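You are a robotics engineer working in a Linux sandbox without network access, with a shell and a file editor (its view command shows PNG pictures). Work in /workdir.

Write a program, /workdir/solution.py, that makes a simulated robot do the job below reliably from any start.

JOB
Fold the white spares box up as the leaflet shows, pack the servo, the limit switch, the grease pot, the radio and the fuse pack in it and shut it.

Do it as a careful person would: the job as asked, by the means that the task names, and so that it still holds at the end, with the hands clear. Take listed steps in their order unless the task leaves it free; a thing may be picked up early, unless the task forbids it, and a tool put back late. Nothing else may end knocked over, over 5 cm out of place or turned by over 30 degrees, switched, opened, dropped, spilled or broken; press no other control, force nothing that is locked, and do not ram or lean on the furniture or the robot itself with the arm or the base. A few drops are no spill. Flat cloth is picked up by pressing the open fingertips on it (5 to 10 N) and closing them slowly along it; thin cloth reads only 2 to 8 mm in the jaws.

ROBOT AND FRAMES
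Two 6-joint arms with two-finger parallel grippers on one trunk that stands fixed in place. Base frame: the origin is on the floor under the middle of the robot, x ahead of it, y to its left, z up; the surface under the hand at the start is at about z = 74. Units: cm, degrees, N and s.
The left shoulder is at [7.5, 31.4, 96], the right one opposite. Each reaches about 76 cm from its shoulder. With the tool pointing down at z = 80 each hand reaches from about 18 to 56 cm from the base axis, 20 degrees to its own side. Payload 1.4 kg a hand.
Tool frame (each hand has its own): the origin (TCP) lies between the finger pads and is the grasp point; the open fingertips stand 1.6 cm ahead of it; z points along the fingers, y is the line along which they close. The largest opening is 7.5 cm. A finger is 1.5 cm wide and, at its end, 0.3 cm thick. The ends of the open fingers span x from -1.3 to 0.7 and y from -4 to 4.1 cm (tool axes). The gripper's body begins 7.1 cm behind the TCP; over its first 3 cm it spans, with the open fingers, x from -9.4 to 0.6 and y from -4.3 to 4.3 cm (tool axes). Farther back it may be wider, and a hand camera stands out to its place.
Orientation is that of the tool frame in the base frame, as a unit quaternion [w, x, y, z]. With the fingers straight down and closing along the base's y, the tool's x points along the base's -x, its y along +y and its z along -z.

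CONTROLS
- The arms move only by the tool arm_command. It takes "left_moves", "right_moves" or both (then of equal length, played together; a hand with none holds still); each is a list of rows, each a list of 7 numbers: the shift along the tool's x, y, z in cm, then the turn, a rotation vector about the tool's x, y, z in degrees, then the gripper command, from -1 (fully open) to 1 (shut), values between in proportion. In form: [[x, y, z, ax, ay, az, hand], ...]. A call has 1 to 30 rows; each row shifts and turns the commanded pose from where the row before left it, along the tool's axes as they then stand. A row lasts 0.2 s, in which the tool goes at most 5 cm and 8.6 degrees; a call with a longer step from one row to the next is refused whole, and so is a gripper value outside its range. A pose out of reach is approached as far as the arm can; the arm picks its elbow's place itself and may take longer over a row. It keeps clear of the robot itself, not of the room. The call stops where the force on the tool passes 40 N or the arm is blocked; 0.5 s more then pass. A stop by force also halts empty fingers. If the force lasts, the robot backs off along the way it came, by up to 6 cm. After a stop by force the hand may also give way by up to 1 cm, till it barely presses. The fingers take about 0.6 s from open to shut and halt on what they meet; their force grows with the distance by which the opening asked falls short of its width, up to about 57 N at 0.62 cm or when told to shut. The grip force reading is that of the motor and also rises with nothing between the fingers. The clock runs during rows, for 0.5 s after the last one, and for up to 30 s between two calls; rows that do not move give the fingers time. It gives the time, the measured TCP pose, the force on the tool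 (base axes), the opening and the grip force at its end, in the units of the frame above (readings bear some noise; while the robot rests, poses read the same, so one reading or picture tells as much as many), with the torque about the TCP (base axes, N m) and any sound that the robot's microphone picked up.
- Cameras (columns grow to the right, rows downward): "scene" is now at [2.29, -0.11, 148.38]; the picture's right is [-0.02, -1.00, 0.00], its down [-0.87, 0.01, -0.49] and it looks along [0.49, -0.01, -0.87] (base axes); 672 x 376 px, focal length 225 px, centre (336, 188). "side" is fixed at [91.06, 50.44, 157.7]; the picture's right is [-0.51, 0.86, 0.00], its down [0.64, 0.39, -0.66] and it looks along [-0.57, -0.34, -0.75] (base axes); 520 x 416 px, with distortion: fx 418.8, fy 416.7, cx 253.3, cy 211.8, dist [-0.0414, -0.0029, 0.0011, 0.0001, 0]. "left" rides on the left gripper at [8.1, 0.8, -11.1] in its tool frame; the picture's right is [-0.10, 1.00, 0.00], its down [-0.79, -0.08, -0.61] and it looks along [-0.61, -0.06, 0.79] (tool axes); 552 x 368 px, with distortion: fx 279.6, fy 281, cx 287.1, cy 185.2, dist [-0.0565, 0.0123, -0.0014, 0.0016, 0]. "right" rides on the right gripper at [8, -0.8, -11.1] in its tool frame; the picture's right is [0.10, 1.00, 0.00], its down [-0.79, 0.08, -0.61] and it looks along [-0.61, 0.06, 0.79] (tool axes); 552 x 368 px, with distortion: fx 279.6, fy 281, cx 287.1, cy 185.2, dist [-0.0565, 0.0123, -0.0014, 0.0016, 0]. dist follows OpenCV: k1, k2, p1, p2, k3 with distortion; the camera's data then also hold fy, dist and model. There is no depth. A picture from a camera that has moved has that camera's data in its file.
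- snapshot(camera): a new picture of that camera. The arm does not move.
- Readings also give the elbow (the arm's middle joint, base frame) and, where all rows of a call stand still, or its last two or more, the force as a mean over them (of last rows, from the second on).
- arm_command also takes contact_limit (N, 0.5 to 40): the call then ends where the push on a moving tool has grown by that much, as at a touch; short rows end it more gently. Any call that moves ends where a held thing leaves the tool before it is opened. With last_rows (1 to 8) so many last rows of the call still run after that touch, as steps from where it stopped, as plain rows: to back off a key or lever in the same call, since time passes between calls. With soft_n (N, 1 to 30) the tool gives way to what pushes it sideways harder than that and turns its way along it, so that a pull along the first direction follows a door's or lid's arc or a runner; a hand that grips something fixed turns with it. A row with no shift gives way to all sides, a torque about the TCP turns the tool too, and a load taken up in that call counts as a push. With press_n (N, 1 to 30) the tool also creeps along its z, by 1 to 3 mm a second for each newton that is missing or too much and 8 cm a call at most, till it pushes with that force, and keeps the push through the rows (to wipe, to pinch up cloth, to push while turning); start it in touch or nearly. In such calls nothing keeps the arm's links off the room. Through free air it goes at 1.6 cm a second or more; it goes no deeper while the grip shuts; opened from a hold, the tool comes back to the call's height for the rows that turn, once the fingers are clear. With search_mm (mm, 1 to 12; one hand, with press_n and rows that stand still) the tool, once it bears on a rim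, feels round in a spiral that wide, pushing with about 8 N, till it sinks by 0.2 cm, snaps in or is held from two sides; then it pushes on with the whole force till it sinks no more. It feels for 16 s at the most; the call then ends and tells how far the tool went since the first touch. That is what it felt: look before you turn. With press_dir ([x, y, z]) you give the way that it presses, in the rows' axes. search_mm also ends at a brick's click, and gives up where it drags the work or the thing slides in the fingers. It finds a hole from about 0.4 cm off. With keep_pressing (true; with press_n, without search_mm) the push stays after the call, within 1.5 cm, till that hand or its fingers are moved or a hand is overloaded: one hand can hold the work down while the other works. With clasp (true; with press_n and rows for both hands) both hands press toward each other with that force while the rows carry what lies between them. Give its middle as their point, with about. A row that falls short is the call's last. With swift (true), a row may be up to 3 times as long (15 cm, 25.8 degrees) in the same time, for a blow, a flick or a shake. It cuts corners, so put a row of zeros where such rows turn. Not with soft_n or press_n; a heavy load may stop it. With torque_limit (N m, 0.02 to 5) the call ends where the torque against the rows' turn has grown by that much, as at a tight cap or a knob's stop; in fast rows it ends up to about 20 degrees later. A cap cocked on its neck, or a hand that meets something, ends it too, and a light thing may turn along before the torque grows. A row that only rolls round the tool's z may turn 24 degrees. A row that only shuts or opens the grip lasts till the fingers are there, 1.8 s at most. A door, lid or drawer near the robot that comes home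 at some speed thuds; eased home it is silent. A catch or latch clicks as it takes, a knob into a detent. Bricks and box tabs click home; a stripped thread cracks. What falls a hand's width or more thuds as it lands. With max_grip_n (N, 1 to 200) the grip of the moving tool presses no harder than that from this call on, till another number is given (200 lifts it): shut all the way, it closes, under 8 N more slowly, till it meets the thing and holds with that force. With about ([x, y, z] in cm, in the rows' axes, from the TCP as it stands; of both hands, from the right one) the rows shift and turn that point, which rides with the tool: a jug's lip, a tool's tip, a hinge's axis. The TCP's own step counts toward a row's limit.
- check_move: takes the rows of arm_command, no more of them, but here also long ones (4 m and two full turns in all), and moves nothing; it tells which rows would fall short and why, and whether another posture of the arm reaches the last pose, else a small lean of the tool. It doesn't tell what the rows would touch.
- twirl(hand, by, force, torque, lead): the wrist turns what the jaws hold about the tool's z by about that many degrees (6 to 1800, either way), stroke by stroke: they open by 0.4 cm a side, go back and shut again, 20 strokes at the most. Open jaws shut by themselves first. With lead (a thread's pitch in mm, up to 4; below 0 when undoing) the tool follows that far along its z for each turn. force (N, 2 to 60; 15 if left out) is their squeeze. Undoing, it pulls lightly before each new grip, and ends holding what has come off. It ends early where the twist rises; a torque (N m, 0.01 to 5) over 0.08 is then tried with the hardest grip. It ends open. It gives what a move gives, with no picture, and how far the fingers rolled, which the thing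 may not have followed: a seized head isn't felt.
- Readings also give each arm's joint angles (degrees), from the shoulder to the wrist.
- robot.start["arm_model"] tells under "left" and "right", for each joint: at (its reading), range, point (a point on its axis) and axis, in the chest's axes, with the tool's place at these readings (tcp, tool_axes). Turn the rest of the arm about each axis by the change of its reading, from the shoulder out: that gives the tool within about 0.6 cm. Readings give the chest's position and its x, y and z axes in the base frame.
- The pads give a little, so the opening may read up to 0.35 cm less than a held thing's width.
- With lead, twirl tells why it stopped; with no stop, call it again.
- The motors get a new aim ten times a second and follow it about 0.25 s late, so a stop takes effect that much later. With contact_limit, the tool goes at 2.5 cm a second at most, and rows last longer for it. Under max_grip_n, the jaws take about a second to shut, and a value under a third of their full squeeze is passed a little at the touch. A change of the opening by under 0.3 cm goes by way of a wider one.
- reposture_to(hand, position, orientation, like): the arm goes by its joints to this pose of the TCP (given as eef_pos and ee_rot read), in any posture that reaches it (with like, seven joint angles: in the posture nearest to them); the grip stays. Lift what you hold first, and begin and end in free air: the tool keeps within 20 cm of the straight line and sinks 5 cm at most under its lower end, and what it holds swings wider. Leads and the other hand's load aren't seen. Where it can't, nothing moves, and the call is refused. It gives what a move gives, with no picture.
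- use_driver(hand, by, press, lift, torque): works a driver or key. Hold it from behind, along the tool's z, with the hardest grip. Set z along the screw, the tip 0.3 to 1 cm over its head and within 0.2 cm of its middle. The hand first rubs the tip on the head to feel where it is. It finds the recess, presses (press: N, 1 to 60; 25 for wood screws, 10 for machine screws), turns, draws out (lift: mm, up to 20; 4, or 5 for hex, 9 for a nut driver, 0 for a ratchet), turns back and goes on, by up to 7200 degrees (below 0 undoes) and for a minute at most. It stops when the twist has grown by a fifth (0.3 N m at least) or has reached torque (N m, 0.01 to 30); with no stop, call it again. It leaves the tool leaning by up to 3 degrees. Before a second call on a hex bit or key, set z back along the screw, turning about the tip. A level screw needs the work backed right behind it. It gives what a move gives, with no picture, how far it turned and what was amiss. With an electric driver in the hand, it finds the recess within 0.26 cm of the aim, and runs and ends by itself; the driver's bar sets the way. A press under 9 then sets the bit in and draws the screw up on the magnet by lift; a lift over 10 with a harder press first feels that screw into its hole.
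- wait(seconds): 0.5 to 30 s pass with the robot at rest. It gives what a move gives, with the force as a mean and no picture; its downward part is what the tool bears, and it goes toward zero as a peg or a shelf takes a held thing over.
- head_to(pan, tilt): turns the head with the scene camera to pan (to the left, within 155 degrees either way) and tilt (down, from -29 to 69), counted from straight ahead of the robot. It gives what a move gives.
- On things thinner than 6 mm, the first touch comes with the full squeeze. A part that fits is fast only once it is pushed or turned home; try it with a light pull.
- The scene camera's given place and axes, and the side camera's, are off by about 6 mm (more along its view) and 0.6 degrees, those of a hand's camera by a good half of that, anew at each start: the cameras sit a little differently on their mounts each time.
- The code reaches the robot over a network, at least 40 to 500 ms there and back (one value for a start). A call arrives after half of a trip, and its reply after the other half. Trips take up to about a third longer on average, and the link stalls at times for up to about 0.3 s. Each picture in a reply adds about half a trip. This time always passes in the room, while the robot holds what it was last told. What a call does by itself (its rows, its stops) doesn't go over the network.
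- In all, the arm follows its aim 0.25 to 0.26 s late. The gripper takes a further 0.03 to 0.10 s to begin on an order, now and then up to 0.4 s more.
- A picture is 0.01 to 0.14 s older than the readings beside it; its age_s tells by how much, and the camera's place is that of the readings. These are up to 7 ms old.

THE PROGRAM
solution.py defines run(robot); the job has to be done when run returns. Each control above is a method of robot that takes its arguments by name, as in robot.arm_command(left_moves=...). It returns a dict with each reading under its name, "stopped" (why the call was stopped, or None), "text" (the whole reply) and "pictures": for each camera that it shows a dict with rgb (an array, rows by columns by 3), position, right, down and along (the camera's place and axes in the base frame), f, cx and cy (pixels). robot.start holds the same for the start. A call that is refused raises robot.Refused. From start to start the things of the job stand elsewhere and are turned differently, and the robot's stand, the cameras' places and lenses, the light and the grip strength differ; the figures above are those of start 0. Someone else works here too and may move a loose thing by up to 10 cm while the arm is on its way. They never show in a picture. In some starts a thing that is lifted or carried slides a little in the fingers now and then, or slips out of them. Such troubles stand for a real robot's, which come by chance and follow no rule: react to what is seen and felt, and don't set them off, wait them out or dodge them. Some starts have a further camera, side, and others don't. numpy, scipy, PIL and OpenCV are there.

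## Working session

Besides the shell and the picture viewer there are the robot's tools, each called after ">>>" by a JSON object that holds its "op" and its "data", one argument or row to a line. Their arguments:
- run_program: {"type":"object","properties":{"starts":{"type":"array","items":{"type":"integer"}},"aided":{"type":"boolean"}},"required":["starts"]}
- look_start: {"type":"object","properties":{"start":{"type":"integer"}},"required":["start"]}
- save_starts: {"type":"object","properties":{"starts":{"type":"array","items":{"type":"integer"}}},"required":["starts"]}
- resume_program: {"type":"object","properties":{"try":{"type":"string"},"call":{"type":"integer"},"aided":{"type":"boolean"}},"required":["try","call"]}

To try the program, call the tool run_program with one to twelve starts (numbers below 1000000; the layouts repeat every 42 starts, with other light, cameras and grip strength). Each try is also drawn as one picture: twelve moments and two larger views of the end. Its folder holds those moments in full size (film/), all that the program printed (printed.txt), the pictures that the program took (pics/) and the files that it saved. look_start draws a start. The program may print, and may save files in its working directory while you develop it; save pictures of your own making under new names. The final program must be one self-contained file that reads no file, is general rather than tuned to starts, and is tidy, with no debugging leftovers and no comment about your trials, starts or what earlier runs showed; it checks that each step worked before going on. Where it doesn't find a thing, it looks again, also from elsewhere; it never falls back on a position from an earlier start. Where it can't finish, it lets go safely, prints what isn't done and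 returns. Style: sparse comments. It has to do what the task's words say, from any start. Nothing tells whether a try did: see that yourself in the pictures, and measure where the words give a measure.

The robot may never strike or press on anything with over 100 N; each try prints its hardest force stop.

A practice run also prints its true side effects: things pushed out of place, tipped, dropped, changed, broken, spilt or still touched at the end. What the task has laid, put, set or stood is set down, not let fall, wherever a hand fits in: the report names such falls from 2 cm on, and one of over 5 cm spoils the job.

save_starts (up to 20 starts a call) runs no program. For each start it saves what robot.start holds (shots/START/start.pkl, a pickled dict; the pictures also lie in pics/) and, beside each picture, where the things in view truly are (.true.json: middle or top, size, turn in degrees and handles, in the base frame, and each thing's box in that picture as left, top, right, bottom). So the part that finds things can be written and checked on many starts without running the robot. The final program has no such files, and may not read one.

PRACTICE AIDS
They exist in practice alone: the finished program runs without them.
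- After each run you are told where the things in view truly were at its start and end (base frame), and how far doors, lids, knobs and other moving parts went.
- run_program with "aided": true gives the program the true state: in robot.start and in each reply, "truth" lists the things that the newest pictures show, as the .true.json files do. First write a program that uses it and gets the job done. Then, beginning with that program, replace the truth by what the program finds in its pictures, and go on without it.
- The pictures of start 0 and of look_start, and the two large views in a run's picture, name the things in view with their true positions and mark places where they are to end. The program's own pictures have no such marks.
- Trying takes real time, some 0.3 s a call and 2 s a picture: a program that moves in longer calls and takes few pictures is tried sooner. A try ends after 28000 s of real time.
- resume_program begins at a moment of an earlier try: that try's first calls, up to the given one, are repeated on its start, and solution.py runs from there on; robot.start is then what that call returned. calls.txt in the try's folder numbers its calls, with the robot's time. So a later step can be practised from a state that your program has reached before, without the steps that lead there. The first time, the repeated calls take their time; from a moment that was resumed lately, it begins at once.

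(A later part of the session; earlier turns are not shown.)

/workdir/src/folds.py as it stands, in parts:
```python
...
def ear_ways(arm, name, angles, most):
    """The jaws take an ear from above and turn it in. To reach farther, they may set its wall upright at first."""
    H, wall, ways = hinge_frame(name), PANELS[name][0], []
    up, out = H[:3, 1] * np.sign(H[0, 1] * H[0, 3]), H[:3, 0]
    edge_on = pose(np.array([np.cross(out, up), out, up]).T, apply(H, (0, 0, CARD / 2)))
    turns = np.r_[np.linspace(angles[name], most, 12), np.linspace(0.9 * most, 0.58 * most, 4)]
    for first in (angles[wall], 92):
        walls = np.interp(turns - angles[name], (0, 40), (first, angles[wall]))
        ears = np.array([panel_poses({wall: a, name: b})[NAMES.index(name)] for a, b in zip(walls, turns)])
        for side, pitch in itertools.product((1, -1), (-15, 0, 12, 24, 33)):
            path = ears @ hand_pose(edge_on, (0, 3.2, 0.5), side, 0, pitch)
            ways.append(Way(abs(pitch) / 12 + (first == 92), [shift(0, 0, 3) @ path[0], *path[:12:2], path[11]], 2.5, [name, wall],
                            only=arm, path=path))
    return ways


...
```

```bash
cd /workdir && python3 - <<'E'
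s=open('src/folds.py').read()
s=s.replace("""    for first in (angles[wall], 92):
        walls = np.interp(turns - angles[name], (0, 40), (first, angles[wall]))""","""    for first, last in ((angles[wall],) * 2, (92, 88)):
        walls = np.interp(turns - angles[name], (0, 40), (first, last))""")
s=s.replace("To reach farther, they may set its wall upright at first.","To reach farther, they may hold its wall upright meanwhile.")
open('src/folds.py','w').write(s)
E
export OMP_NUM_THREADS=1; (python3 plansim.py 11 > /tmp/p11 2>&1 &) ; python3 plansim.py 34 2>&1 | tail -20; sleep 3; tail -20 /tmp/p11; cat src/items.py src/lid.py
```

```text
34 B(49,-8,11) e38 s-r >(47,1,11) s+l be-r fe-r >(45,1,17) be+l >(45,-2,5) fe+r rlr TROUBLE no way was found to reach the box 15s
11 B(51,6,16) e38 s+l >(49,6,16) s-l be-r fe-r >(49,6,22) be+l TROUBLE no way was found to reach the box 16s


HOLD = np.array([(-6.9, -6.9), (6.9, 7.4)])  # the part of the floor that the wings and the flap leave free


def picking_ways(name, P, square=True):
    """Grips on a part that lies at P in the box frame. Square ones are fit for carrying it."""
    ways = []
    for twist, pitch in itertools.product(range(0, 360, 15), (-15, 0, 12, 24, 33, 41, 45, 50)):
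        across = abs(sin(twist)) > 0.7 or name == 'grease pot'
        skew = 0 if name == 'grease pot' else abs(wrap(twist, 90))
        if square and (skew or pitch > 41) or name == 'radio' and abs(sin(twist)) < 0.4:
            continue
        grip = hand_pose(np.eye(4), (0, 0, 1.05 + 0.4 * (pitch > 45)), 1, 0, pitch, twist, at=vec(0.1, 0, 0.9 + 0.7 * (pitch > 45)))
        span = PARTS[name][2][int(across)]
        cost = abs(pitch) / 12 + skew / 8 + 2 * (across == (name == 'limit switch'))
        ways.append(Way(cost, [shift(0, 0, 3.5) @ P @ grip, P @ grip], OPEN if skew else min(span + 2.2, OPEN), [name],
                        grip=grip, span=span, kind=(pitch, across)))
    return ways


def packing_ways(name, pick, packed, angles, end):
    """Places on the floor for a part in this grip. The pot goes in the middle, the others in the corners at that end."""
    ways, width = [], round(pick.span + 0.6, 1)
    cloud, finger = hand_cloud(width)
    middle = shift(0, 0.4 + 0.9 * end, 0)
    for yaw in range(0, 360, 30 if name == 'grease pot' else 90):
        turned = planar(0, 0, yaw, CARD)
        rim = apply(turned, outline(name))
        low, high = HOLD - (rim[:, :2].min(0), rim[:, :2].max(0))
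        grid = np.array(list(itertools.product(*np.linspace(low, high, 21).T)))
        places = np.array([shift(u, v, 0) @ turned for u, v in grid])
        gap = gap_to(packed, spread(places, np.r_[outline(name), outline(name) / 2, apply(pick.grip, cloud[finger])]))
        if name == 'grease pot':
            cost = 1.5 * np.linalg.norm(grid - middle[:2, 3], axis=1)
        else:
            cost = 1.5 * (high[0] - np.abs(grid[:, 0]) + np.abs(grid[:, 1] - (high if end > 0 else low)[1]))
        cost += 8 * np.maximum(0.7 - gap, 0)
        tried = (Way(pick.cost + cost[i], [places[i] @ pick.grip, shift(0, 0, 7.5) @ places[i] @ pick.grip], width,
                     only=pick.arm, margin=0.3, pick=pick, place=places[i]) for i in np.argsort(cost)[:120] if gap[i] > 0.15)
        ways += itertools.islice((way for way in tried if way.clear(angles)), 2)
    return ways


def stowed(name, P):
    """Whether a part at this pose of the box frame lies inside, out of the way of the wings and the flap."""
    body = apply(P, outline(name) * (*np.divide(PARTS[name][0][:2], PARTS[name][2]), 1))
    return (np.abs(body[:, :2] - (0, 0.5)) < (7.9, 8.2)).all()


class Packer(Folder):
    def __init__(self, robot):
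        super().__init__(robot)
        self.packed = {}

    def overviews(self):
        """Pictures of the table, from the head and then from the hands."""
        self.park()
        yield self.picture()
        for k, arm in itertools.product(range(4), self.arms):
            x, y = (self.B[:2, 3], (40, 30 * arm.side), (55, 20 * arm.side), (50, 50 * arm.side))[k]
            heading = bearing(y - arm.chain.points[0, 1], x - arm.chain.points[0, 0])
            goal = hand_pose(np.eye(4), (x, y, TABLE + 18), 1, 0, 30, heading + 90)
            if arm.room(goal[None])[0] > 3:
                self.travel({arm: goal}, 12, OPEN)
                yield self.picture(arm)
                self.park(arm)

    def spot(self, name, wrong=()):
        """Searches the table and the box for a part, but not at the wrong places."""
        areas = [(apply(self.B, middle), reach) for middle, reach in (((0, 0, 0), 60), ((0, 0, CARD), 12), ((0, 22, CARD), 14))]
        for picture in self.overviews():
            merit, P = max((sight_part(picture, name, *area, 0.3, wrong) for area in areas), key=lambda found: found[0])
            if merit > 0.52:
                return P
        raise Trouble(f'the {name} was not found')

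    def close_look(self, arm, name, P):
        merit, P = sight_part(self.picture(arm), name, P[:3, 3], 12, 0.15)
        return P if merit > 0.55 else None

    def picks(self, name, square=True):
        """The grips on a part that are in reach, the best of each kind for each arm."""
        ways = [w for w in picking_ways(name, inv(self.B) @ self.loose[name], square) if w.clearance(self.angles) > 0.5]
        table = self.costs(ways, self.B[None], 3 if square else 0.5)[0]
        found = {}
        for j, k in zip(*np.unravel_index(np.argsort(table, None), table.shape)):
            if np.isfinite(table[j, k]) and (k, ways[j].kind) not in found:
                found[k, ways[j].kind] = Way(**{**vars(ways[j]), 'arm': self.arms[k], 'cost': table[j, k]})
        return list(found.values())

    def grasp(self, name, pick):
        """Looks at the part from just above it and shuts the jaws on it. Tells whether they hold it."""
        arm, P = pick.arm, self.loose.pop(name)
        self.hover(arm, shift(0, 0, 3.5) @ P @ pick.grip, pick.width)
        seen = self.close_look(arm, name, P)
        if seen is None:
            return False
        turn = 0 if name == 'grease pot' else wrap(yaw_of(seen) - yaw_of(P), 180)
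        self.loose[name] = seen = planar(*seen[:2, 3], yaw_of(P) + turn, P[2, 3])
        if apart(seen, P)[0] > 1.5 or abs(turn) > 12:
            return False
        self.go(arm, shift(0, 0, 2.2) @ seen @ pick.grip, speed=5)
        self.settle(arm, 0.2)
        if not self.go(arm, seen @ pick.grip, speed=4):
            self.settle(arm, 0.2)
            self.jaws(arm, 0, rest=6, max_grip_n=30)
            if arm.width > 1.4:
                return True
        self.let_go(arm, pick.width)
        return False

    def free_move(self, arm, name):
        """A short move for a held part, to a free place within easy reach."""
        P, rim = self.loose[name], apply(self.B, footprint(self.angles))

        def fitness(move):
            path = spread(np.array([shift(*s * move) @ P for s in (0.25, 0.5, 0.75, 1)]), outline(name))
            free = min(self.part_gap(path, [name]).min(), np.linalg.norm(path[:, ::2, None] - rim, axis=-1).min(),
                       path[..., 0].min() - self.edge, path[..., 1].min() - self.bounds[0][1] + 5)
            free = min(free, Way(0, [inv(self.B) @ shift(*move) @ arm.goal], OPEN).clearance(self.angles))
            radius = np.linalg.norm((P[:3, 3] + move - arm.chain.points[0])[:2])
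            return 20 * min(free, 1) + 2 * min(free, 4) + min(arm.room((shift(*move) @ arm.goal)[None])[0], 3) - abs(radius - 42)

        return max((r * vec(cos(a), sin(a), 0) for r in (2, 4, 8, 12) for a in range(0, 360, 20)), key=fitness)

    def draw_nearer(self, name):
        """Shifts a part that no square grip reaches."""
        picks = self.picks(name, False)
        if not picks:
            raise Trouble(f'the {name} is out of reach')
        arm = picks[0].arm
        if self.grasp(name, picks[0]):
            move, start = self.free_move(arm, name), arm.goal
            self.go(arm, *[shift(*(s * move + (0, 0, up))) @ start for s, up in ((0.15, 0.8), (1, 0.8), (1, 0))], speed=5, rest=2)
            self.let_go(arm, min(arm.width + 2, OPEN), 3.5)
            self.note_part(name, self.close_look(arm, name, shift(*move) @ self.loose[name]))
            self.look(arm)

    def note_part(self, name, P):
        """Counts a part that was seen at P as packed or loose."""
        self.loose.pop(name, None)
        if P is not None and stowed(name, inv(self.B) @ P):
            self.packed[name] = inv(self.B) @ P
        elif P is not None:
            self.loose[name] = P

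    def lower_in(self, way):
        """Lowers a held part to its place on the floor. Tells whether it got there."""
        arm, goal = way.arm, self.B @ way.poses[0]
        self.go(arm, shift(0, 0, 5.8) @ goal, speed=6)
        self.settle(arm, 0.2)
        for above in (2.8, 1.2, -0.1):
            if self.go(arm, shift(0, 0, above) @ goal, speed=4) or arm.width < 1.4:
                return False
            if arm.force[2] > 12:
                return (arm.now - goal)[2, 3] < 1.3
            if above > 2:
                self.settle(arm, 0.15)
        return True

    def take_stock(self, picture, reach):
        """Updates where the packed parts lie. Returns those that the picture shows."""
        sightings = {name: sight_part(picture, name, (self.B @ P)[:3, 3], reach, 0.2) for name, P in self.packed.items()}
        seen = {name: inv(self.B) @ P for name, (merit, P) in sightings.items() if merit > 0.8}
        self.packed.update(seen)
        return seen

    def stow(self, name, way):
        """Carries the held part into the box and sets it down."""
        arm = way.arm
        del self.loose[name]
        arm.busy = True
        for _ in range(4):
            self.travel({arm: self.B @ way.poses[1]}, self.height() + 0.6)
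            if arm.width < 1.4:
                break
            self.take_stock(self.look(arm).views[0].picture, 8)
            better = self.best(self.places_for(name, way.pick)) or way
            if apart(better.place, way.place)[0] > 0.8 or apart(better.place, way.place)[1] > 1:
                way = better
                self.travel({arm: self.B @ way.poses[1]}, self.height() + 0.6)
            if self.lower_in(way):
                break
        if arm.width > 1.4:
            self.jaws(arm, arm.width + 1.0, rest=3)
        self.go(arm, shift(0, 0, 7) @ arm.goal, speed=6)
        self.jaws(arm, OPEN, rest=2, max_grip_n=200)
        self.look(arm)
        self.note_part(name, self.close_look(arm, name, self.B @ way.place))
        arm.busy = False

    def places_for(self, name, pick):
        end = -1 if pick.arm is self.front_arm() else 1
        if name != 'grease pot' and sum(end * T[1, 3] > 2.5 for T in self.packed.values()) > 1:
            end = -end
        return packing_ways(name, pick, self.packed, self.angles, end)

    def packing_way(self, name):
        """The best way to pick a part up and put it in, or None."""
        ways = [way for pick in self.picks(name) for way in self.places_for(name, pick)]
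        goal = self.better_place([ways])[1] if ways and not self.best(ways) else None
        if goal is not None:
            self.slide_box(goal)
        return self.best(ways)

    def pack(self, name):
        wrong = []
        for _ in range(8):
            if name not in self.loose:
                self.note_part(name, self.spot(name, wrong))
            if name in self.packed:
                return
            before, way = self.loose[name], self.packing_way(name)
            if not way:
                self.draw_nearer(name)
            elif self.grasp(name, way.pick):
                self.stow(name, way)
            elif name not in self.loose:
                wrong.append(before[:2, 3])
            if name in self.packed:
                return
        raise Trouble(f'the {name} could not be packed')


def lid_pose(back, lid):
    return panel_poses({'back': back, 'lid': lid})[NAMES.index('lid')]


def behind(poses, width, v):
    """Whether a hand stays on the lid's side of v, which leaves the other hand room at the front wall."""
    return spread(np.array(poses), hand_points(width))[..., 1].min() > v


def hoisting_ways(arm, angles):
    """The hand takes a wing, leaning back, and turns with the lid and the back wall as it raises them."""
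    ways, start = [], lid_pose(angles['back'], angles['lid'])
    for (c, s), v, side, lean, most in itertools.product(SIDES.items(), (21, 24, 27), (1, -1), (0, 15, 28, 38), (48, 56)):
        tilt = about_crease(hinge_frame('wing' + c), angles['wing' + c] - 90)
        grip = tilt @ hand_pose(np.eye(4), (s * 8.2, v, 2.3), side, 0, lean * side)
        poses = [start @ grip] + [lid_pose(a, 0) @ grip for a in np.linspace(0, most, 5)[1:]] + [shift(0, 0, 3) @ start @ grip]
        if behind(poses, 3.0, 2):
            ways.append(Way((56 - most) / 3, poses, 3.0, ['wing' + c], only=arm, fixed=[0, -1], most=most, grip=grip))
    return ways


def fingertip_path(angles, slopes, leans, reaches):
    """The lid's poses at these slopes, and the (x, z) from the back crease of a fingertip that pushes it."""
    backs = np.interp(slopes, (slopes[0], max(98, slopes[0] + 25)), (angles['back'], 90))
    lids = np.array([lid_pose(b, a - b) for a, b in zip(slopes, backs)])
    along = np.radians(np.maximum(slopes, 90 - leans))
    out, off = np.c_[np.cos(along), np.sin(along)], np.c_[np.sin(along), -np.cos(along)]
    ends = spread(lids, vec(0, 31.35, 0)[None])[:, 0, 1:] - (9.15, 0)
    return lids, ends - reaches[:, None] * out + np.interp(slopes + leans, (90, 120, 190), (0.6, 0.3, 0.15))[:, None] * off


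def pushing_way(cost, arm, poses, widths, slopes, lids):
    """A way along these poses, begun from behind the lid, if no more than a fingertip touches the lid."""
    for T, width, lid, slope in zip(poses, widths, lids, slopes):
        cloud, finger = hand_cloud(round(width, 1))
        Q = apply(inv(lid) @ T, cloud)
        if slope < 120 and (np.maximum(-Q[:, 2], Q[:, 1] - 31.4) < np.where(finger, -0.7, 1)).any():
            return []
    entry = shift(0, 3.5, 0) @ poses[0]
    return [Way(cost, [shift(0, 0, 6) @ entry, entry, *poses], 0.0, NAMES, only=arm, fixed=[0, 1], slopes=slopes, widths=widths)]


def raising_ways(arm, angles):
    """Shut jaws go under the lid's end and follow it up, till the back wall stands."""
    start = angles['back'] + angles['lid'] - 2
    slopes = np.linspace(start, 104, int((104 - start) / 6) + 2)
    ways = []
    for lean in (40, 27, 15):
        lids, tips = fingertip_path(angles, slopes, np.full(len(slopes), lean), np.interp(slopes, (start + 10, 120), (2.2, 6)))
        for twist, side, u in itertools.product((-90, -45, 0, 45), (1, -1), (-3, 0, 3)):
            poses = [pose(rot((-lean, 0, 0)), (u, x + 9.15, z)) @ hand_pose(np.eye(4), (0, 0, 0), side, twist=twist) for x, z in tips]
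            ways += pushing_way(abs(u) / 3 + (40 - lean) / 20, arm, poses, 0 * slopes, slopes, lids) if behind(poses, 0.0, 2) else []
    return ways


def closing_ways(arm, angles):
    """One fingertip follows the lid over and slides toward its hinge; the other one opens out to stand behind the back wall."""
    start, H = angles['back'] + angles['lid'] - 2, hinge_frame('back')
    slopes = np.r_[np.linspace(start, 158, int((158 - start) / 6) + 2), 164, 170, 178]
    ways = []
    for first in (40, 27, 15):
        leans = np.interp(slopes, (80, 125), (first, 33))
        lids, tips = fingertip_path(angles, slopes, leans, np.interp(slopes, (50, 90, 118, 158), (2.2, 4.5, 12, 11.3)))
        others = tips + np.interp(slopes, (90, 118), (0.01, 6.9))[:, None] * np.c_[cos(leans), -sin(leans)]
        others[slopes >= 158] = 0.3, 3.7
        for y, side, pitch in itertools.product((-3, 0, 3), (1, -1), (-12, 0, 12, 24)):
            poses, widths = zip(*[jaw_pose(H, a, b, y, side, pitch) for a, b in zip(tips, others)])
            ways += pushing_way(abs(y) / 2 + abs(pitch) / 12 + (40 - first) / 20, arm, poses, widths, slopes, lids)
    return ways


def guiding_ways(arm, angles):
    """Shut jaws stand against the outside of the front wall, then bend the flap in over it, then bear on the lid."""
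    H = hinge_frame('front')
    flaps = [panel_poses({'back': 90, 'lid': slope - 90, 'flap': flap})[NAMES.index('flap')]
             for slope, flap in ((158, min(angles['flap'], 85)), (159, 112), (170, 110))]
    face = [apply(inv(H) @ T, (0, 33.65, -0.25))[[0, 2]] for T in flaps]
    tips = [(2.4, 8), (2.4, 3.8), (0.4, 3.8), (3.2, face[0][1] + 0.6), *face, (0.6, 7), (0, 10), (-2.6, 9), (-2.6, 5.2)]
    ways = []
    for y, side, pitch, lean in itertools.product((-2, 0, 2), (1, -1), (-12, 0, 12, 24), (42, 34)):
        poses = [hand_pose(H, (x, y, z), side, -lean, pitch) for x, z in tips]
        ways.append(Way(abs(y) / 2 + abs(pitch) / 12 + (42 - lean) / 6, poses, 0.0, NAMES, only=arm))
    return ways


class Closer(Packer):
    def slope(self):
        return self.angles['back'] + self.angles['lid']

    def hoist(self, way):
        """Raises the lid by a wing, so that it comes to rest off the table."""
        arm = way.arm
        self.approach(arm, self.B @ way.poses[0], 3, 3.0)
        self.jaws(arm, 0, rest=4, max_grip_n=200)
        arc = [self.B @ lid_pose(a, 0) @ way.grip for a in np.linspace(0, way.most, 9)]
        self.go(arm, *arc[1:], speed=6)
        self.take(self.robot.wait(seconds=6))
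        self.go(arm, *arc[:2:-1], speed=6)
        self.jaws(arm, 2.5, rest=2)
        self.go(arm, arm.goal @ shift(0, 0, -4))
        self.angles['back'] = 20

    def push(self, way, last):
        """Goes behind the lid and pushes it to this slope. Tells whether it gave way."""
        arm, poses = way.arm, self.B @ way.poses
        self.travel({arm: poses[0]}, self.height(), way.widths[0])
        self.go(arm, poses[1], speed=8)
        self.settle(arm, 0.2)
        goals = [(T, width) for T, width, slope in zip(poses[2:], way.widths, way.slopes) if slope <= last]
        for k in range(0, len(goals), 2):
            if self.go(arm, *goals[k:k + 2], speed=5) or apart(arm.now, arm.goal)[0] > 2.2:
                return False
        return True

    def back_off(self, way, slope):
        """Lets the lid come back to about this slope, and takes the hand away behind it."""
        arm, poses = way.arm, self.B @ way.poses[2:]
        reached = np.argmin([apart(T, arm.goal)[0] for T in poses])
        first = min(np.searchsorted(way.slopes, slope), reached)
        self.go(arm, *list(zip(poses, way.widths))[first:reached + 1][::-1], speed=7)
        self.go(arm, self.B @ shift(0, 5, 0) @ inv(self.B) @ arm.goal)

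    def raise_back(self, way):
        self.push(way, 104)
        self.take(self.robot.wait(seconds=8))
        self.back_off(way, 36)
        self.angles['back'] = 60

    def tuck_flap(self, push, guide):
        """Brings the lid over and its flap in behind the front wall, and presses it home."""
        back, front, poses = push.arm, guide.arm, self.B @ guide.poses
        self.hover(front, poses[0], 0.0)
        self.go(front, poses[1], speed=6)
        self.settle(front, 0.2)
        self.go(front, poses[2], speed=3)
        self.settle(front)
        if not self.push(push, 158):
            self.back_off(push, 80)
            self.go(front, poses[1], poses[0], speed=8)
            return
        self.settle(back, 0.2)
        self.go(front, poses[1], poses[0], poses[3], speed=8)
        self.settle(front, 0.2)
        self.go(front, poses[4], poses[5], speed=3)
        for arm in (front, back, front):
            self.settle(arm, 0.2)
        down = list(zip(self.B @ push.poses[-3:], push.widths[-3:]))
        self.play({back: self.track(back, down[:2], 3), front: self.track(front, [poses[6]], 2.5)})
        self.go(back, down[2], speed=3)
        self.go(front, *poses[7:10], speed=7)
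        self.go(front, poses[10], speed=3)
        self.press(front, (2.5, 2.5))
        self.take(self.robot.wait(seconds=10))
        self.go(back, self.B @ shift(0, 2.5, 6) @ inv(self.B) @ back.goal)
        self.lift_off(front, 6)
        self.go(front, self.B @ shift(0, -7, 2) @ inv(self.B) @ front.goal)
```

```bash
cd /workdir && ./b2 exp/full.py && python3 -c "import ast;ast.parse(open('solution.py').read())" && wc -l solution.py
```

```text
2250 solution.py
```

>>> {"op": "run_program", "data": {
  "starts": [13,0,1,2,3,4,5,7,8,10,33,39],
  "aided": true
}}

```text
start 13: the program ran to its end; ended at 720 s after 372 calls; force stops 0; side effects: none; picture: runs/072_start13/film.png
truly, at the start (base frame, cm): white spares box middle [41.7, 1.5, 74.1], turned 18.0 degrees; servo middle [62.0, -21.9, 75.0], turned 0.0 degrees; white spares box inside top [41.7, 1.7, 74.3], turned 18.0 degrees; limit switch middle [46.9, -24.4, 74.9], turned -113.0 degrees; grease pot middle [27.3, -25.6, 75.2], turned -82.0 degrees; radio middle [28.4, 48.6, 75.0], turned -118.0 degrees; fuse pack middle [50.3, 37.4, 75.1], turned 163.0 degrees; white spares box left front ear middle [34.8, -13.0, 74.1], turned to -0.0 degrees (shut 90.0, open 0.0); white spares box wall top middle [46.1, -12.2, 74.1], turned to -0.0 degrees (shut 90.0, open 0.0); white spares box inner wall middle [47.0, -14.8, 74.1], turned to 0.0 degrees (shut 90.0, open 0.0); white spares box front wall middle [45.3, -9.5, 74.1], turned to -0.0 degrees (shut 90.0, open 0.0); white spares box left side middle [31.2, -1.8, 74.1], turned to 0.0 degrees (shut 90.0, open 0.0); line sensor middle [34.0, -36.5, 75.8], turned -90.0 degrees; long spacer middle [45.0, -36.4, 76.3], turned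 -90.0 degrees; white spares box lid flap middle [31.6, 33.3, 74.1], turned to 0.0 degrees (shut 90.0, open 0.0); white spares box right front ear middle [55.9, -6.3, 74.1], turned to -0.0 degrees (shut 90.0, open 0.0)
truly, at the end (base frame, cm): white spares box middle [41.2, 1.2, 74.2], turned 20.0 degrees; servo middle [62.0, -21.9, 75.0], turned 0.0 degrees; white spares box inside top [41.1, 1.3, 74.3], turned 20.0 degrees; limit switch middle [46.9, -24.4, 74.9], turned -113.0 degrees; grease pot middle [27.3, -25.6, 75.2], turned -82.0 degrees; radio middle [28.4, 48.6, 75.0], turned -118.0 degrees; fuse pack middle [50.3, 37.4, 75.1], turned 163.0 degrees; battery cell middle [33.5, -48.0, 75.7], turned -90.0 degrees; gear motor middle [33.0, -54.5, 75.9], turned -90.0 degrees; battery cell middle [33.5, -42.5, 75.7], turned -90.0 degrees; line sensor middle [34.0, -36.5, 75.8], turned -90.0 degrees; parts board middle [38.5, -46.5, 75.0], turned -90.0 degrees; rover wheel middle [44.0, -55.5, 77.6], turned -172.0 degrees; white spares box lid flap middle [30.0, 32.6, 74.2], turned to 0.1 degrees (shut 90.0, open 0.0); long spacer middle [45.0, -49.0, 76.3], turned -90.0 degrees; long spacer middle [45.0, -44.8, 76.3], turned -90.0 degrees
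truly, parts that move: white spares box left front ear turns from 90 (shut) to 0 (open) degrees: -0 at the start, -0.2 to 141.1 on the way, 81.1 at the end; white spares box wall top turns from 90 (shut) to 0 (open) degrees: -0 at the start, -0 to 0.5 on the way, 0.3 at the end; white spares box inner wall turns from 90 (shut) to 0 (open) degrees: 0 at the start, 0 to 0 on the way, -0 at the end; white spares box front wall turns from 90 (shut) to 0 (open) degrees: -0 at the start, -0.1 to 0.8 on the way, 0 at the end; white spares box left side turns from 90 (shut) to 0 (open) degrees: 0 at the start, 0 to 131.1 on the way, 73.9 at the end; white spares box lid flap turns from 90 (shut) to 0 (open) degrees: 0 at the start, 0 to 0.1 on the way, 0.1 at the end; white spares box right front ear turns from 90 (shut) to 0 (open) degrees: -0 at the start, -7.6 to -0 on the way, -1.4 at the end; white spares box lid turns from 90 (shut) to 0 (open) degrees: 0 at the start, -0.3 to 0.5 on the way, 0 at the end

start 0: the program crashed; ended at 1457 s after 833 calls; force stops 2, the hardest at 40 N; side effects: spares kit radio was dropped, not set down; radio was let fall 7 cm into its place; picture: runs/072_start0/film.png
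truly, at the start (base frame, cm): white spares box middle [38.1, 9.9, 74.1], turned 18.0 degrees; servo middle [26.2, -19.6, 75.0], turned 72.0 degrees; white spares box inside top [38.1, 10.1, 74.3], turned 18.0 degrees; limit switch middle [40.3, -20.5, 74.9], turned 91.0 degrees; grease pot middle [49.9, -22.8, 75.2], turned -59.0 degrees; radio middle [55.7, 29.5, 75.0], turned -58.0 degrees; fuse pack middle [47.1, 51.4, 75.1], turned 119.0 degrees; battery cell middle [33.5, -42.5, 75.7], turned -90.0 degrees; white spares box lid flap middle [27.8, 41.7, 74.1], turned to 0.0 degrees (shut 90.0, open 0.0); battery cell middle [33.5, -48.0, 75.7], turned -90.0 degrees; line sensor middle [34.0, -36.5, 75.8], turned -90.0 degrees; gear motor middle [33.0, -54.5, 75.9], turned -90.0 degrees; parts board middle [38.5, -46.5, 75.0], turned -90.0 degrees; long spacer middle [45.0, -44.8, 76.3], turned -90.0 degrees; long spacer middle [45.0, -40.6, 76.3], turned -90.0 degrees; long spacer middle [45.0, -49.0, 76.3], turned -90.0 degrees
truly, at the end (base frame, cm): white spares box middle [30.5, 4.2, 74.1], turned -22.0 degrees; servo middle [26.3, 5.5, 75.3], turned 75.0 degrees; white spares box inside top [30.5, 4.4, 74.3], turned -22.0 degrees; limit switch middle [32.8, 2.3, 75.2], turned -179.0 degrees; grease pot middle [31.0, 3.1, 77.3], turned -141.0 degrees; radio middle [29.0, 11.0, 75.3], turned 159.0 degrees; fuse pack middle [48.0, 52.8, 75.1], turned 138.0 degrees; white spares box left lid wing middle [31.6, 28.6, 76.1], turned to 96.6 degrees (shut 90.0, open 0.0); white spares box left back ear middle [24.4, 16.2, 77.6], turned to 89.3 degrees (shut 90.0, open 0.0); white spares box lid middle [38.9, 25.4, 74.2], turned to -0.0 degrees (shut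 90.0, open 0.0); white spares box back wall middle [34.8, 15.0, 74.1], turned to 0.0 degrees (shut 90.0, open 0.0); white spares box right lid wing middle [47.0, 22.5, 76.0], turned to 78.0 degrees (shut 90.0, open 0.0); white spares box right back ear middle [43.5, 9.6, 77.4], turned to 69.3 degrees (shut 90.0, open 0.0); white spares box lid flap middle [42.5, 34.4, 75.8], turned to 57.6 degrees (shut 90.0, open 0.0); white spares box left side middle [20.3, 8.3, 75.0], turned to 19.2 degrees (shut 90.0, open 0.0); white spares box inner wall middle [27.7, -2.8, 81.4], turned to 39.9 degrees (shut 90.0, open 0.0)
truly, parts that move: white spares box lid flap turns from 90 (shut) to 0 (open) degrees: 0 at the start, 0 to 101.7 on the way, 57.6 at the end; white spares box lid turns from 90 (shut) to 0 (open) degrees: 0 at the start, -0.1 to 0.4 on the way, -0 at the end; white spares box right side turns from 90 (shut) to 0 (open) degrees: 0 at the start, 0 to 137.7 on the way, 19.9 at the end; white spares box back wall turns from 90 (shut) to 0 (open) degrees: -0 at the start, -0.8 to 2.7 on the way, 0 at the end; white spares box right back ear turns from 90 (shut) to 0 (open) degrees: 0 at the start, -5.6 to 146.8 on the way, 69.3 at the end; white spares box front wall turns from 90 (shut) to 0 (open) degrees: -0 at the start, -0.6 to 142.4 on the way, 86.9 at the end; white spares box right front ear turns from 90 (shut) to 0 (open) degrees: -0 at the start, -9.9 to 156 on the way, 37 at the end; white spares box left side turns from 90 (shut) to 0 (open) degrees: 0 at the start, 0 to 132.6 on the way, 19.2 at the end
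Traceback (most recent call last):
  File "solution.py", line 2246, in run
    stage(); j.stage+=1; print('==== DONE',j.stage,text,j.robot.calls,time.strftime('%H:%M')); save(j,str(j.robot.calls),True)
    ~~~~~^^
  File "solution.py", line 2037, in pack_parts
    self.pack(name)
    ~~~~~~~~~^^^^^^
  File "solution.py", line 1801, in pack
    self.stow(name, way)
    ~~~~~~~~~^^^^^^^^^^^
  File "solution.py", line 1761, in stow
    self.take_stock(self.look(arm).views[0].picture, 8)
                    ~~~~~~~~~^^^^^
  File "solution.py", line 2234, in _look4
    f=_look3(j,*a,**k); save(j,str(j.robot.calls),True); return f
  File "solution.py", line 2170, in _look2
    f=_look(j,*a,**k); report(j,'look '+' '.join(x.hand for x in a)+' '+','.join(k.get('changed') or ()),f); return f
  File "solution.py", line 1006, in look
    raise Trouble('the box was not made out')
<run_path>.Trouble: the box was not made out

During handling of the above exception, another exception occurred:

Traceback (most recent call last):
  File "solution.py", line 2250, in run
    j.give_up()
    ~~~~~~~~~^^
  File "solution.py", line 2073, in give_up
    self.park()
    ~~~~~~~~~^^
  File "solution.py", line 927, in park
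    self.travel(goals, max(16, self.height()), OPEN)
    ~~~~~~~~~~~^^^^^^^^^^^^^^^^^^^^^^^^^^^^^^^^^^^^^
  File "solution.py", line 810, in travel
    raise Trouble('a hand did not get where it was sent')
<run_path>.Trouble: a hand did not get where it was sent

start 1: the program crashed; ended at 1109 s after 537 calls; force stops 1, the hardest at 40 N; side effects: none; picture: runs/072_start1/film.png
truly, at the start (base frame, cm): white spares box middle [41.6, 3.8, 74.1], turned -12.0 degrees; servo middle [41.1, -24.3, 75.0], turned 126.0 degrees; white spares box inside top [41.6, 4.0, 74.3], turned -12.0 degrees; limit switch middle [26.6, -27.6, 74.9], turned -97.0 degrees; grease pot middle [56.8, -26.8, 75.2], turned 94.0 degrees; radio middle [45.0, 46.7, 75.0], turned 26.0 degrees; fuse pack middle [27.1, 35.1, 75.1], turned -24.0 degrees; white spares box left back ear middle [33.1, 17.4, 74.1], turned to 0.0 degrees (shut 90.0, open 0.0); white spares box inner wall middle [38.0, -13.0, 74.1], turned to 0.0 degrees (shut 90.0, open 0.0); white spares box left front ear middle [28.3, -5.4, 74.1], turned to -0.0 degrees (shut 90.0, open 0.0); white spares box wall top middle [38.6, -10.3, 74.1], turned to -0.0 degrees (shut 90.0, open 0.0); white spares box back wall middle [44.0, 15.2, 74.1], turned to -0.0 degrees (shut 90.0, open 0.0); white spares box front wall middle [39.2, -7.6, 74.1], turned to -0.0 degrees (shut 90.0, open 0.0); white spares box left side middle [30.7, 6.1, 74.1], turned to 0.0 degrees (shut 90.0, open 0.0); white spares box left lid wing middle [36.5, 28.4, 74.1], turned to 0.0 degrees (shut 90.0, open 0.0); white spares box lid middle [46.3, 26.0, 74.1], turned to 0.0 degrees (shut 90.0, open 0.0)
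truly, at the end (base frame, cm): white spares box middle [39.3, 3.0, 74.1], turned -17.0 degrees; servo middle [41.1, -24.3, 75.0], turned 126.0 degrees; white spares box inside top [39.4, 3.1, 74.3], turned -17.0 degrees; limit switch middle [26.6, -27.6, 74.9], turned -97.0 degrees; grease pot middle [56.8, -26.8, 75.2], turned 94.0 degrees; radio middle [45.0, 46.7, 75.0], turned 26.0 degrees; fuse pack middle [27.1, 35.1, 75.1], turned -24.0 degrees; battery cell middle [33.5, -47.5, 75.7], turned -90.0 degrees; battery cell middle [33.5, -53.0, 75.7], turned -90.0 degrees; line sensor middle [34.0, -41.5, 75.8], turned -90.0 degrees; gear motor middle [33.0, -59.5, 75.9], turned -90.0 degrees; parts board middle [38.5, -51.5, 75.0], turned -90.0 degrees; long spacer middle [45.0, -45.6, 76.3], turned -90.0 degrees; long spacer middle [45.0, -49.8, 76.3], turned -90.0 degrees; long spacer middle [45.0, -41.4, 76.3], turned -90.0 degrees; long spacer middle [45.0, -54.0, 76.3], turned -90.0 degrees
truly, parts that move: white spares box left back ear turns from 90 (shut) to 0 (open) degrees: 0 at the start, 0 to 157.4 on the way, 90.6 at the end; white spares box inner wall turns from 90 (shut) to 0 (open) degrees: 0 at the start, -0.5 to 87.6 on the way, 59.7 at the end; white spares box left front ear turns from 90 (shut) to 0 (open) degrees: -0 at the start, -0 to 141.7 on the way, 86 at the end; white spares box wall top turns from 90 (shut) to 0 (open) degrees: -0 at the start, -1.2 to 15.9 on the way, 6.9 at the end; white spares box back wall turns from 90 (shut) to 0 (open) degrees: -0 at the start, -0.3 to 0.6 on the way, 0 at the end; white spares box front wall turns from 90 (shut) to 0 (open) degrees: -0 at the start, -0.8 to 98.8 on the way, 77.5 at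 the end; white spares box left side turns from 90 (shut) to 0 (open) degrees: 0 at the start, 0 to 129.1 on the way, 76.8 at the end; white spares box left lid wing turns from 90 (shut) to 0 (open) degrees: 0 at the start, 0 to 0.2 on the way, 0.2 at the end
Traceback (most recent call last):
  File "solution.py", line 2246, in run
    stage(); j.stage+=1; print('==== DONE',j.stage,text,j.robot.calls,time.strftime('%H:%M')); save(j,str(j.robot.calls),True)
    ~~~~~^^
  File "solution.py", line 2019, in fold_front
    steps += [lifting_ways(arm, self.angles)] * flat
             ~~~~~~~~~~~~~~~~~~~~~~~~~~~~~~~~~^~~~~~
TypeError: can't multiply sequence by non-int of type 'numpy.bool'

start 2: the program crashed; ended at 697 s after 356 calls; force stops 0; side effects: none; picture: runs/072_start2/film.png
truly, at the start (base frame, cm): white spares box middle [50.6, 4.2, 74.1], turned 2.0 degrees; servo middle [43.4, -27.0, 75.0], turned 23.0 degrees; white spares box inside top [50.6, 4.4, 74.3], turned 2.0 degrees; limit switch middle [59.2, -19.6, 74.9], turned 27.0 degrees; grease pot middle [63.2, -27.0, 75.2], turned -1.0 degrees; radio middle [36.3, 37.3, 75.0], turned -31.0 degrees; fuse pack middle [54.6, 51.7, 75.1], turned 60.0 degrees; white spares box left back ear middle [39.2, 15.5, 74.1], turned to 0.0 degrees (shut 90.0, open 0.0); white spares box left side middle [39.5, 3.9, 74.1], turned to 0.0 degrees (shut 90.0, open 0.0); white spares box left lid wing middle [39.9, 27.0, 74.1], turned to 0.0 degrees (shut 90.0, open 0.0); battery cell middle [43.5, -47.5, 75.7], turned -90.0 degrees; line sensor middle [44.0, -41.5, 75.8], turned -90.0 degrees; battery cell middle [43.5, -53.0, 75.7], turned -90.0 degrees; white spares box back wall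 middle [50.3, 15.8, 74.1], turned to -0.0 degrees (shut 90.0, open 0.0); gear motor middle [43.0, -59.5, 75.9], turned -90.0 degrees; white spares box lid middle [50.0, 26.9, 74.1], turned to 0.0 degrees (shut 90.0, open 0.0)
truly, at the end (base frame, cm): white spares box middle [45.3, -2.5, 74.1], turned 3.0 degrees; servo middle [43.4, -27.0, 75.0], turned 23.0 degrees; white spares box inside top [45.3, -2.4, 74.3], turned 3.0 degrees; limit switch middle [59.2, -19.6, 74.9], turned 27.0 degrees; grease pot middle [63.2, -27.0, 75.2], turned -1.0 degrees; radio middle [36.3, 37.3, 75.0], turned -31.0 degrees; fuse pack middle [54.6, 51.7, 75.1], turned 60.0 degrees; line sensor middle [44.0, -41.5, 75.8], turned -90.0 degrees; battery cell middle [43.5, -47.5, 75.7], turned -90.0 degrees; white spares box left lid wing middle [34.0, 19.9, 74.2], turned to 0.0 degrees (shut 90.0, open 0.0); battery cell middle [43.5, -53.0, 75.7], turned -90.0 degrees; white spares box lid flap middle [43.5, 30.8, 74.2], turned to 0.0 degrees (shut 90.0, open 0.0); white spares box left front ear middle [36.8, -14.8, 76.5], turned to -0.2 degrees (shut 90.0, open 0.0); gear motor middle [43.0, -59.5, 75.9], turned -90.0 degrees; parts board middle [48.5, -51.5, 75.0], turned -90.0 degrees; white spares box lid middle [44.1, 20.2, 74.1], turned to 0.0 degrees (shut 90.0, open 0.0)
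truly, parts that move: white spares box left back ear turns from 90 (shut) to 0 (open) degrees: 0 at the start, -0.1 to 0.2 on the way, -0.1 at the end; white spares box left side turns from 90 (shut) to 0 (open) degrees: 0 at the start, 0 to 132.3 on the way, 77.3 at the end; white spares box left lid wing turns from 90 (shut) to 0 (open) degrees: 0 at the start, 0 to 0 on the way, 0 at the end; white spares box back wall turns from 90 (shut) to 0 (open) degrees: -0 at the start, -0 to 0.3 on the way, -0 at the end; white spares box lid turns from 90 (shut) to 0 (open) degrees: 0 at the start, -0.3 to 0 on the way, 0 at the end; white spares box lid flap turns from 90 (shut) to 0 (open) degrees: 0 at the start, 0 to 0 on the way, 0 at the end; white spares box right lid wing turns from 90 (shut) to 0 (open) degrees: 0 at the start, 0 to 0 on the way, 0 at the end; white spares box right back ear turns from 90 (shut) to 0 (open) degrees: 0 at the start, 0 to 0.3 on the way, 0.2 at the end
Traceback (most recent call last):
  File "solution.py", line 2246, in run
    stage(); j.stage+=1; print('==== DONE',j.stage,text,j.robot.calls,time.strftime('%H:%M')); save(j,str(j.robot.calls),True)
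    ~~~~~^^
  File "solution.py", line 1989, in fold_sides
    self.raise_flaps({'side+': (142, 75), 'side-': (142, 75)})
    ~~~~~~~~~~~~~~~~^^^^^^^^^^^^^^^^^^^^^^^^^^^^^^^^^^^^^^^^^^
  File "solution.py", line 1986, in raise_flaps
    self.raise_flap(name, *flaps.pop(name))
    ~~~~~~~~~~~~~~~^^^^^^^^^^^^^^^^^^^^^^^^
  File "solution.py", line 1513, in raise_flap
    raise Trouble(f'the {name} did not fold up')
<run_path>.Trouble: the side+ did not fold up

During handling of the above exception, another exception occurred:

Traceback (most recent call last):
  File "solution.py", line 2250, in run
    j.give_up()
    ~~~~~~~~~^^
  File "solution.py", line 2073, in give_up
    self.park()
    ~~~~~~~~~^^
  File "solution.py", line 927, in park
    self.travel(goals, max(16, self.height()), OPEN)
    ~~~~~~~~~~~^^^^^^^^^^^^^^^^^^^^^^^^^^^^^^^^^^^^^
  File "solution.py", line 810, in travel
    raise Trouble('a hand did not get where it was sent')
<run_path>.Trouble: a hand did not get where it was sent

start 3: the program crashed; ended at 1028 s after 506 calls; force stops 2, the hardest at 40 N; side effects: none; picture: runs/072_start3/film.png
truly, at the start (base frame, cm): white spares box middle [43.2, -3.5, 74.1], turned -15.0 degrees; servo middle [33.7, -27.6, 75.0], turned -120.0 degrees; white spares box inside top [43.2, -3.4, 74.3], turned -15.0 degrees; limit switch middle [65.0, -33.3, 74.9], turned 40.0 degrees; grease pot middle [57.4, -28.3, 75.2], turned 112.0 degrees; radio middle [43.0, 43.2, 75.0], turned 109.0 degrees; fuse pack middle [52.2, 36.6, 75.1], turned -133.0 degrees; battery cell middle [38.5, -52.5, 75.7], turned -90.0 degrees; battery cell middle [38.5, -58.0, 75.7], turned -90.0 degrees; line sensor middle [39.0, -46.5,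 75.8], turned -90.0 degrees; gear motor middle [38.0, -64.5, 75.9], turned -90.0 degrees; white spares box left back ear middle [35.4, 10.5, 74.1], turned to 0.0 degrees (shut 90.0, open 0.0); parts board middle [43.5, -56.5, 75.0], turned -90.0 degrees; white spares box left side middle [32.4, -0.7, 74.1], turned to 0.0 degrees (shut 90.0, open 0.0); long spacer middle [50.0, -54.8, 76.3], turned -90.0 degrees; long spacer middle [50.0, -50.6, 76.3], turned -90.0 degrees
truly, at the end (base frame, cm): white spares box middle [39.3, -3.2, 74.1], turned -8.0 degrees; servo middle [33.7, -27.6, 75.0], turned -120.0 degrees; white spares box inside top [39.3, -3.0, 74.3], turned -8.0 degrees; limit switch middle [65.0, -33.3, 74.9], turned 40.0 degrees; grease pot middle [57.4, -28.3, 75.2], turned 112.0 degrees; radio middle [43.0, 43.2, 75.0], turned 109.0 degrees; fuse pack middle [52.2, 36.6, 75.1], turned -133.0 degrees; line sensor middle [39.0, -46.5, 75.8], turned -90.0 degrees; battery cell middle [38.5, -52.5, 75.7], turned -90.0 degrees; battery cell middle [38.5, -58.0, 75.7], turned -90.0 degrees; gear motor middle [38.0, -64.5, 75.9], turned -90.0 degrees; parts board middle [43.5, -56.5, 75.0], turned -90.0 degrees; long spacer middle [50.0, -46.4, 76.3], turned -90.0 degrees; long spacer middle [50.0, -50.6, 76.3], turned -90.0 degrees; long spacer middle [50.0, -54.8, 76.3], turned -90.0 degrees; long spacer middle [50.0, -59.0, 76.3], turned -90.0 degrees
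truly, parts that move: white spares box left back ear turns from 90 (shut) to 0 (open) degrees: 0 at the start, 0 to 158 on the way, 85.7 at the end; white spares box left side turns from 90 (shut) to 0 (open) degrees: 0 at the start, 0 to 130 on the way, 77.3 at the end; white spares box lid turns from 90 (shut) to 0 (open) degrees: 0 at the start, -0.3 to 0.3 on the way, -0.3 at the end; white spares box right lid wing turns from 90 (shut) to 0 (open) degrees: 0 at the start, 0 to 0.1 on the way, 0.1 at the end; white spares box lid flap turns from 90 (shut) to 0 (open) degrees: 0 at the start, 0 to 0 on the way, 0 at the end; white spares box left lid wing turns from 90 (shut) to 0 (open) degrees: 0 at the start, 0 to 0.1 on the way, 0.1 at the end; white spares box back wall turns from 90 (shut) to 0 (open) degrees: -0 at the start, -0.4 to 0.9 on the way, 0 at the end; white spares box right back ear turns from 90 (shut) to 0 (open) degrees: 0 at the start, 0 to 147.3 on the way, 84.7 at the end
Traceback (most recent call last):
  File "solution.py", line 2246, in run
    stage(); j.stage+=1; print('==== DONE',j.stage,text,j.robot.calls,time.strftime('%H:%M')); save(j,str(j.robot.calls),True)
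    ~~~~~^^
  File "solution.py", line 2019, in fold_front
    steps += [lifting_ways(arm, self.angles)] * flat
             ~~~~~~~~~~~~~~~~~~~~~~~~~~~~~~~~~^~~~~~
TypeError: can't multiply sequence by non-int of type 'numpy.bool'

start 4: the program crashed; ended at 503 s after 311 calls; force stops 2, the hardest at 40 N; side effects: none; picture: runs/072_start4/film.png
truly, at the start (base frame, cm): white spares box middle [45.6, 11.8, 74.1], turned -12.0 degrees; servo middle [37.8, -12.6, 75.0], turned -4.0 degrees; white spares box inside top [45.7, 12.0, 74.3], turned -12.0 degrees; limit switch middle [58.1, -15.7, 74.9], turned -176.0 degrees; grease pot middle [44.9, -14.1, 75.2], turned -95.0 degrees; radio middle [40.2, 50.7, 75.0], turned 61.0 degrees; fuse pack middle [66.1, 46.6, 75.1], turned -115.0 degrees; battery cell middle [43.5, -43.0, 75.7], turned -90.0 degrees; battery cell middle [43.5, -37.5, 75.7], turned -90.0 degrees; gear motor middle [43.0, -49.5, 75.9], turned -90.0 degrees; line sensor middle [44.0, -31.5, 75.8], turned -90.0 degrees; white spares box left side middle [34.8, 14.2, 74.1], turned to 0.0 degrees (shut 90.0, open 0.0); white spares box left back ear middle [37.2, 25.5, 74.1], turned to 0.0 degrees (shut 90.0, open 0.0); parts board middle [48.5, -41.5, 75.0], turned -90.0 degrees; white spares box left front ear middle [32.3, 2.7, 74.1], turned to -0.0 degrees (shut 90.0, open 0.0); rover wheel middle [54.0, -50.5, 77.6], turned -172.0 degrees
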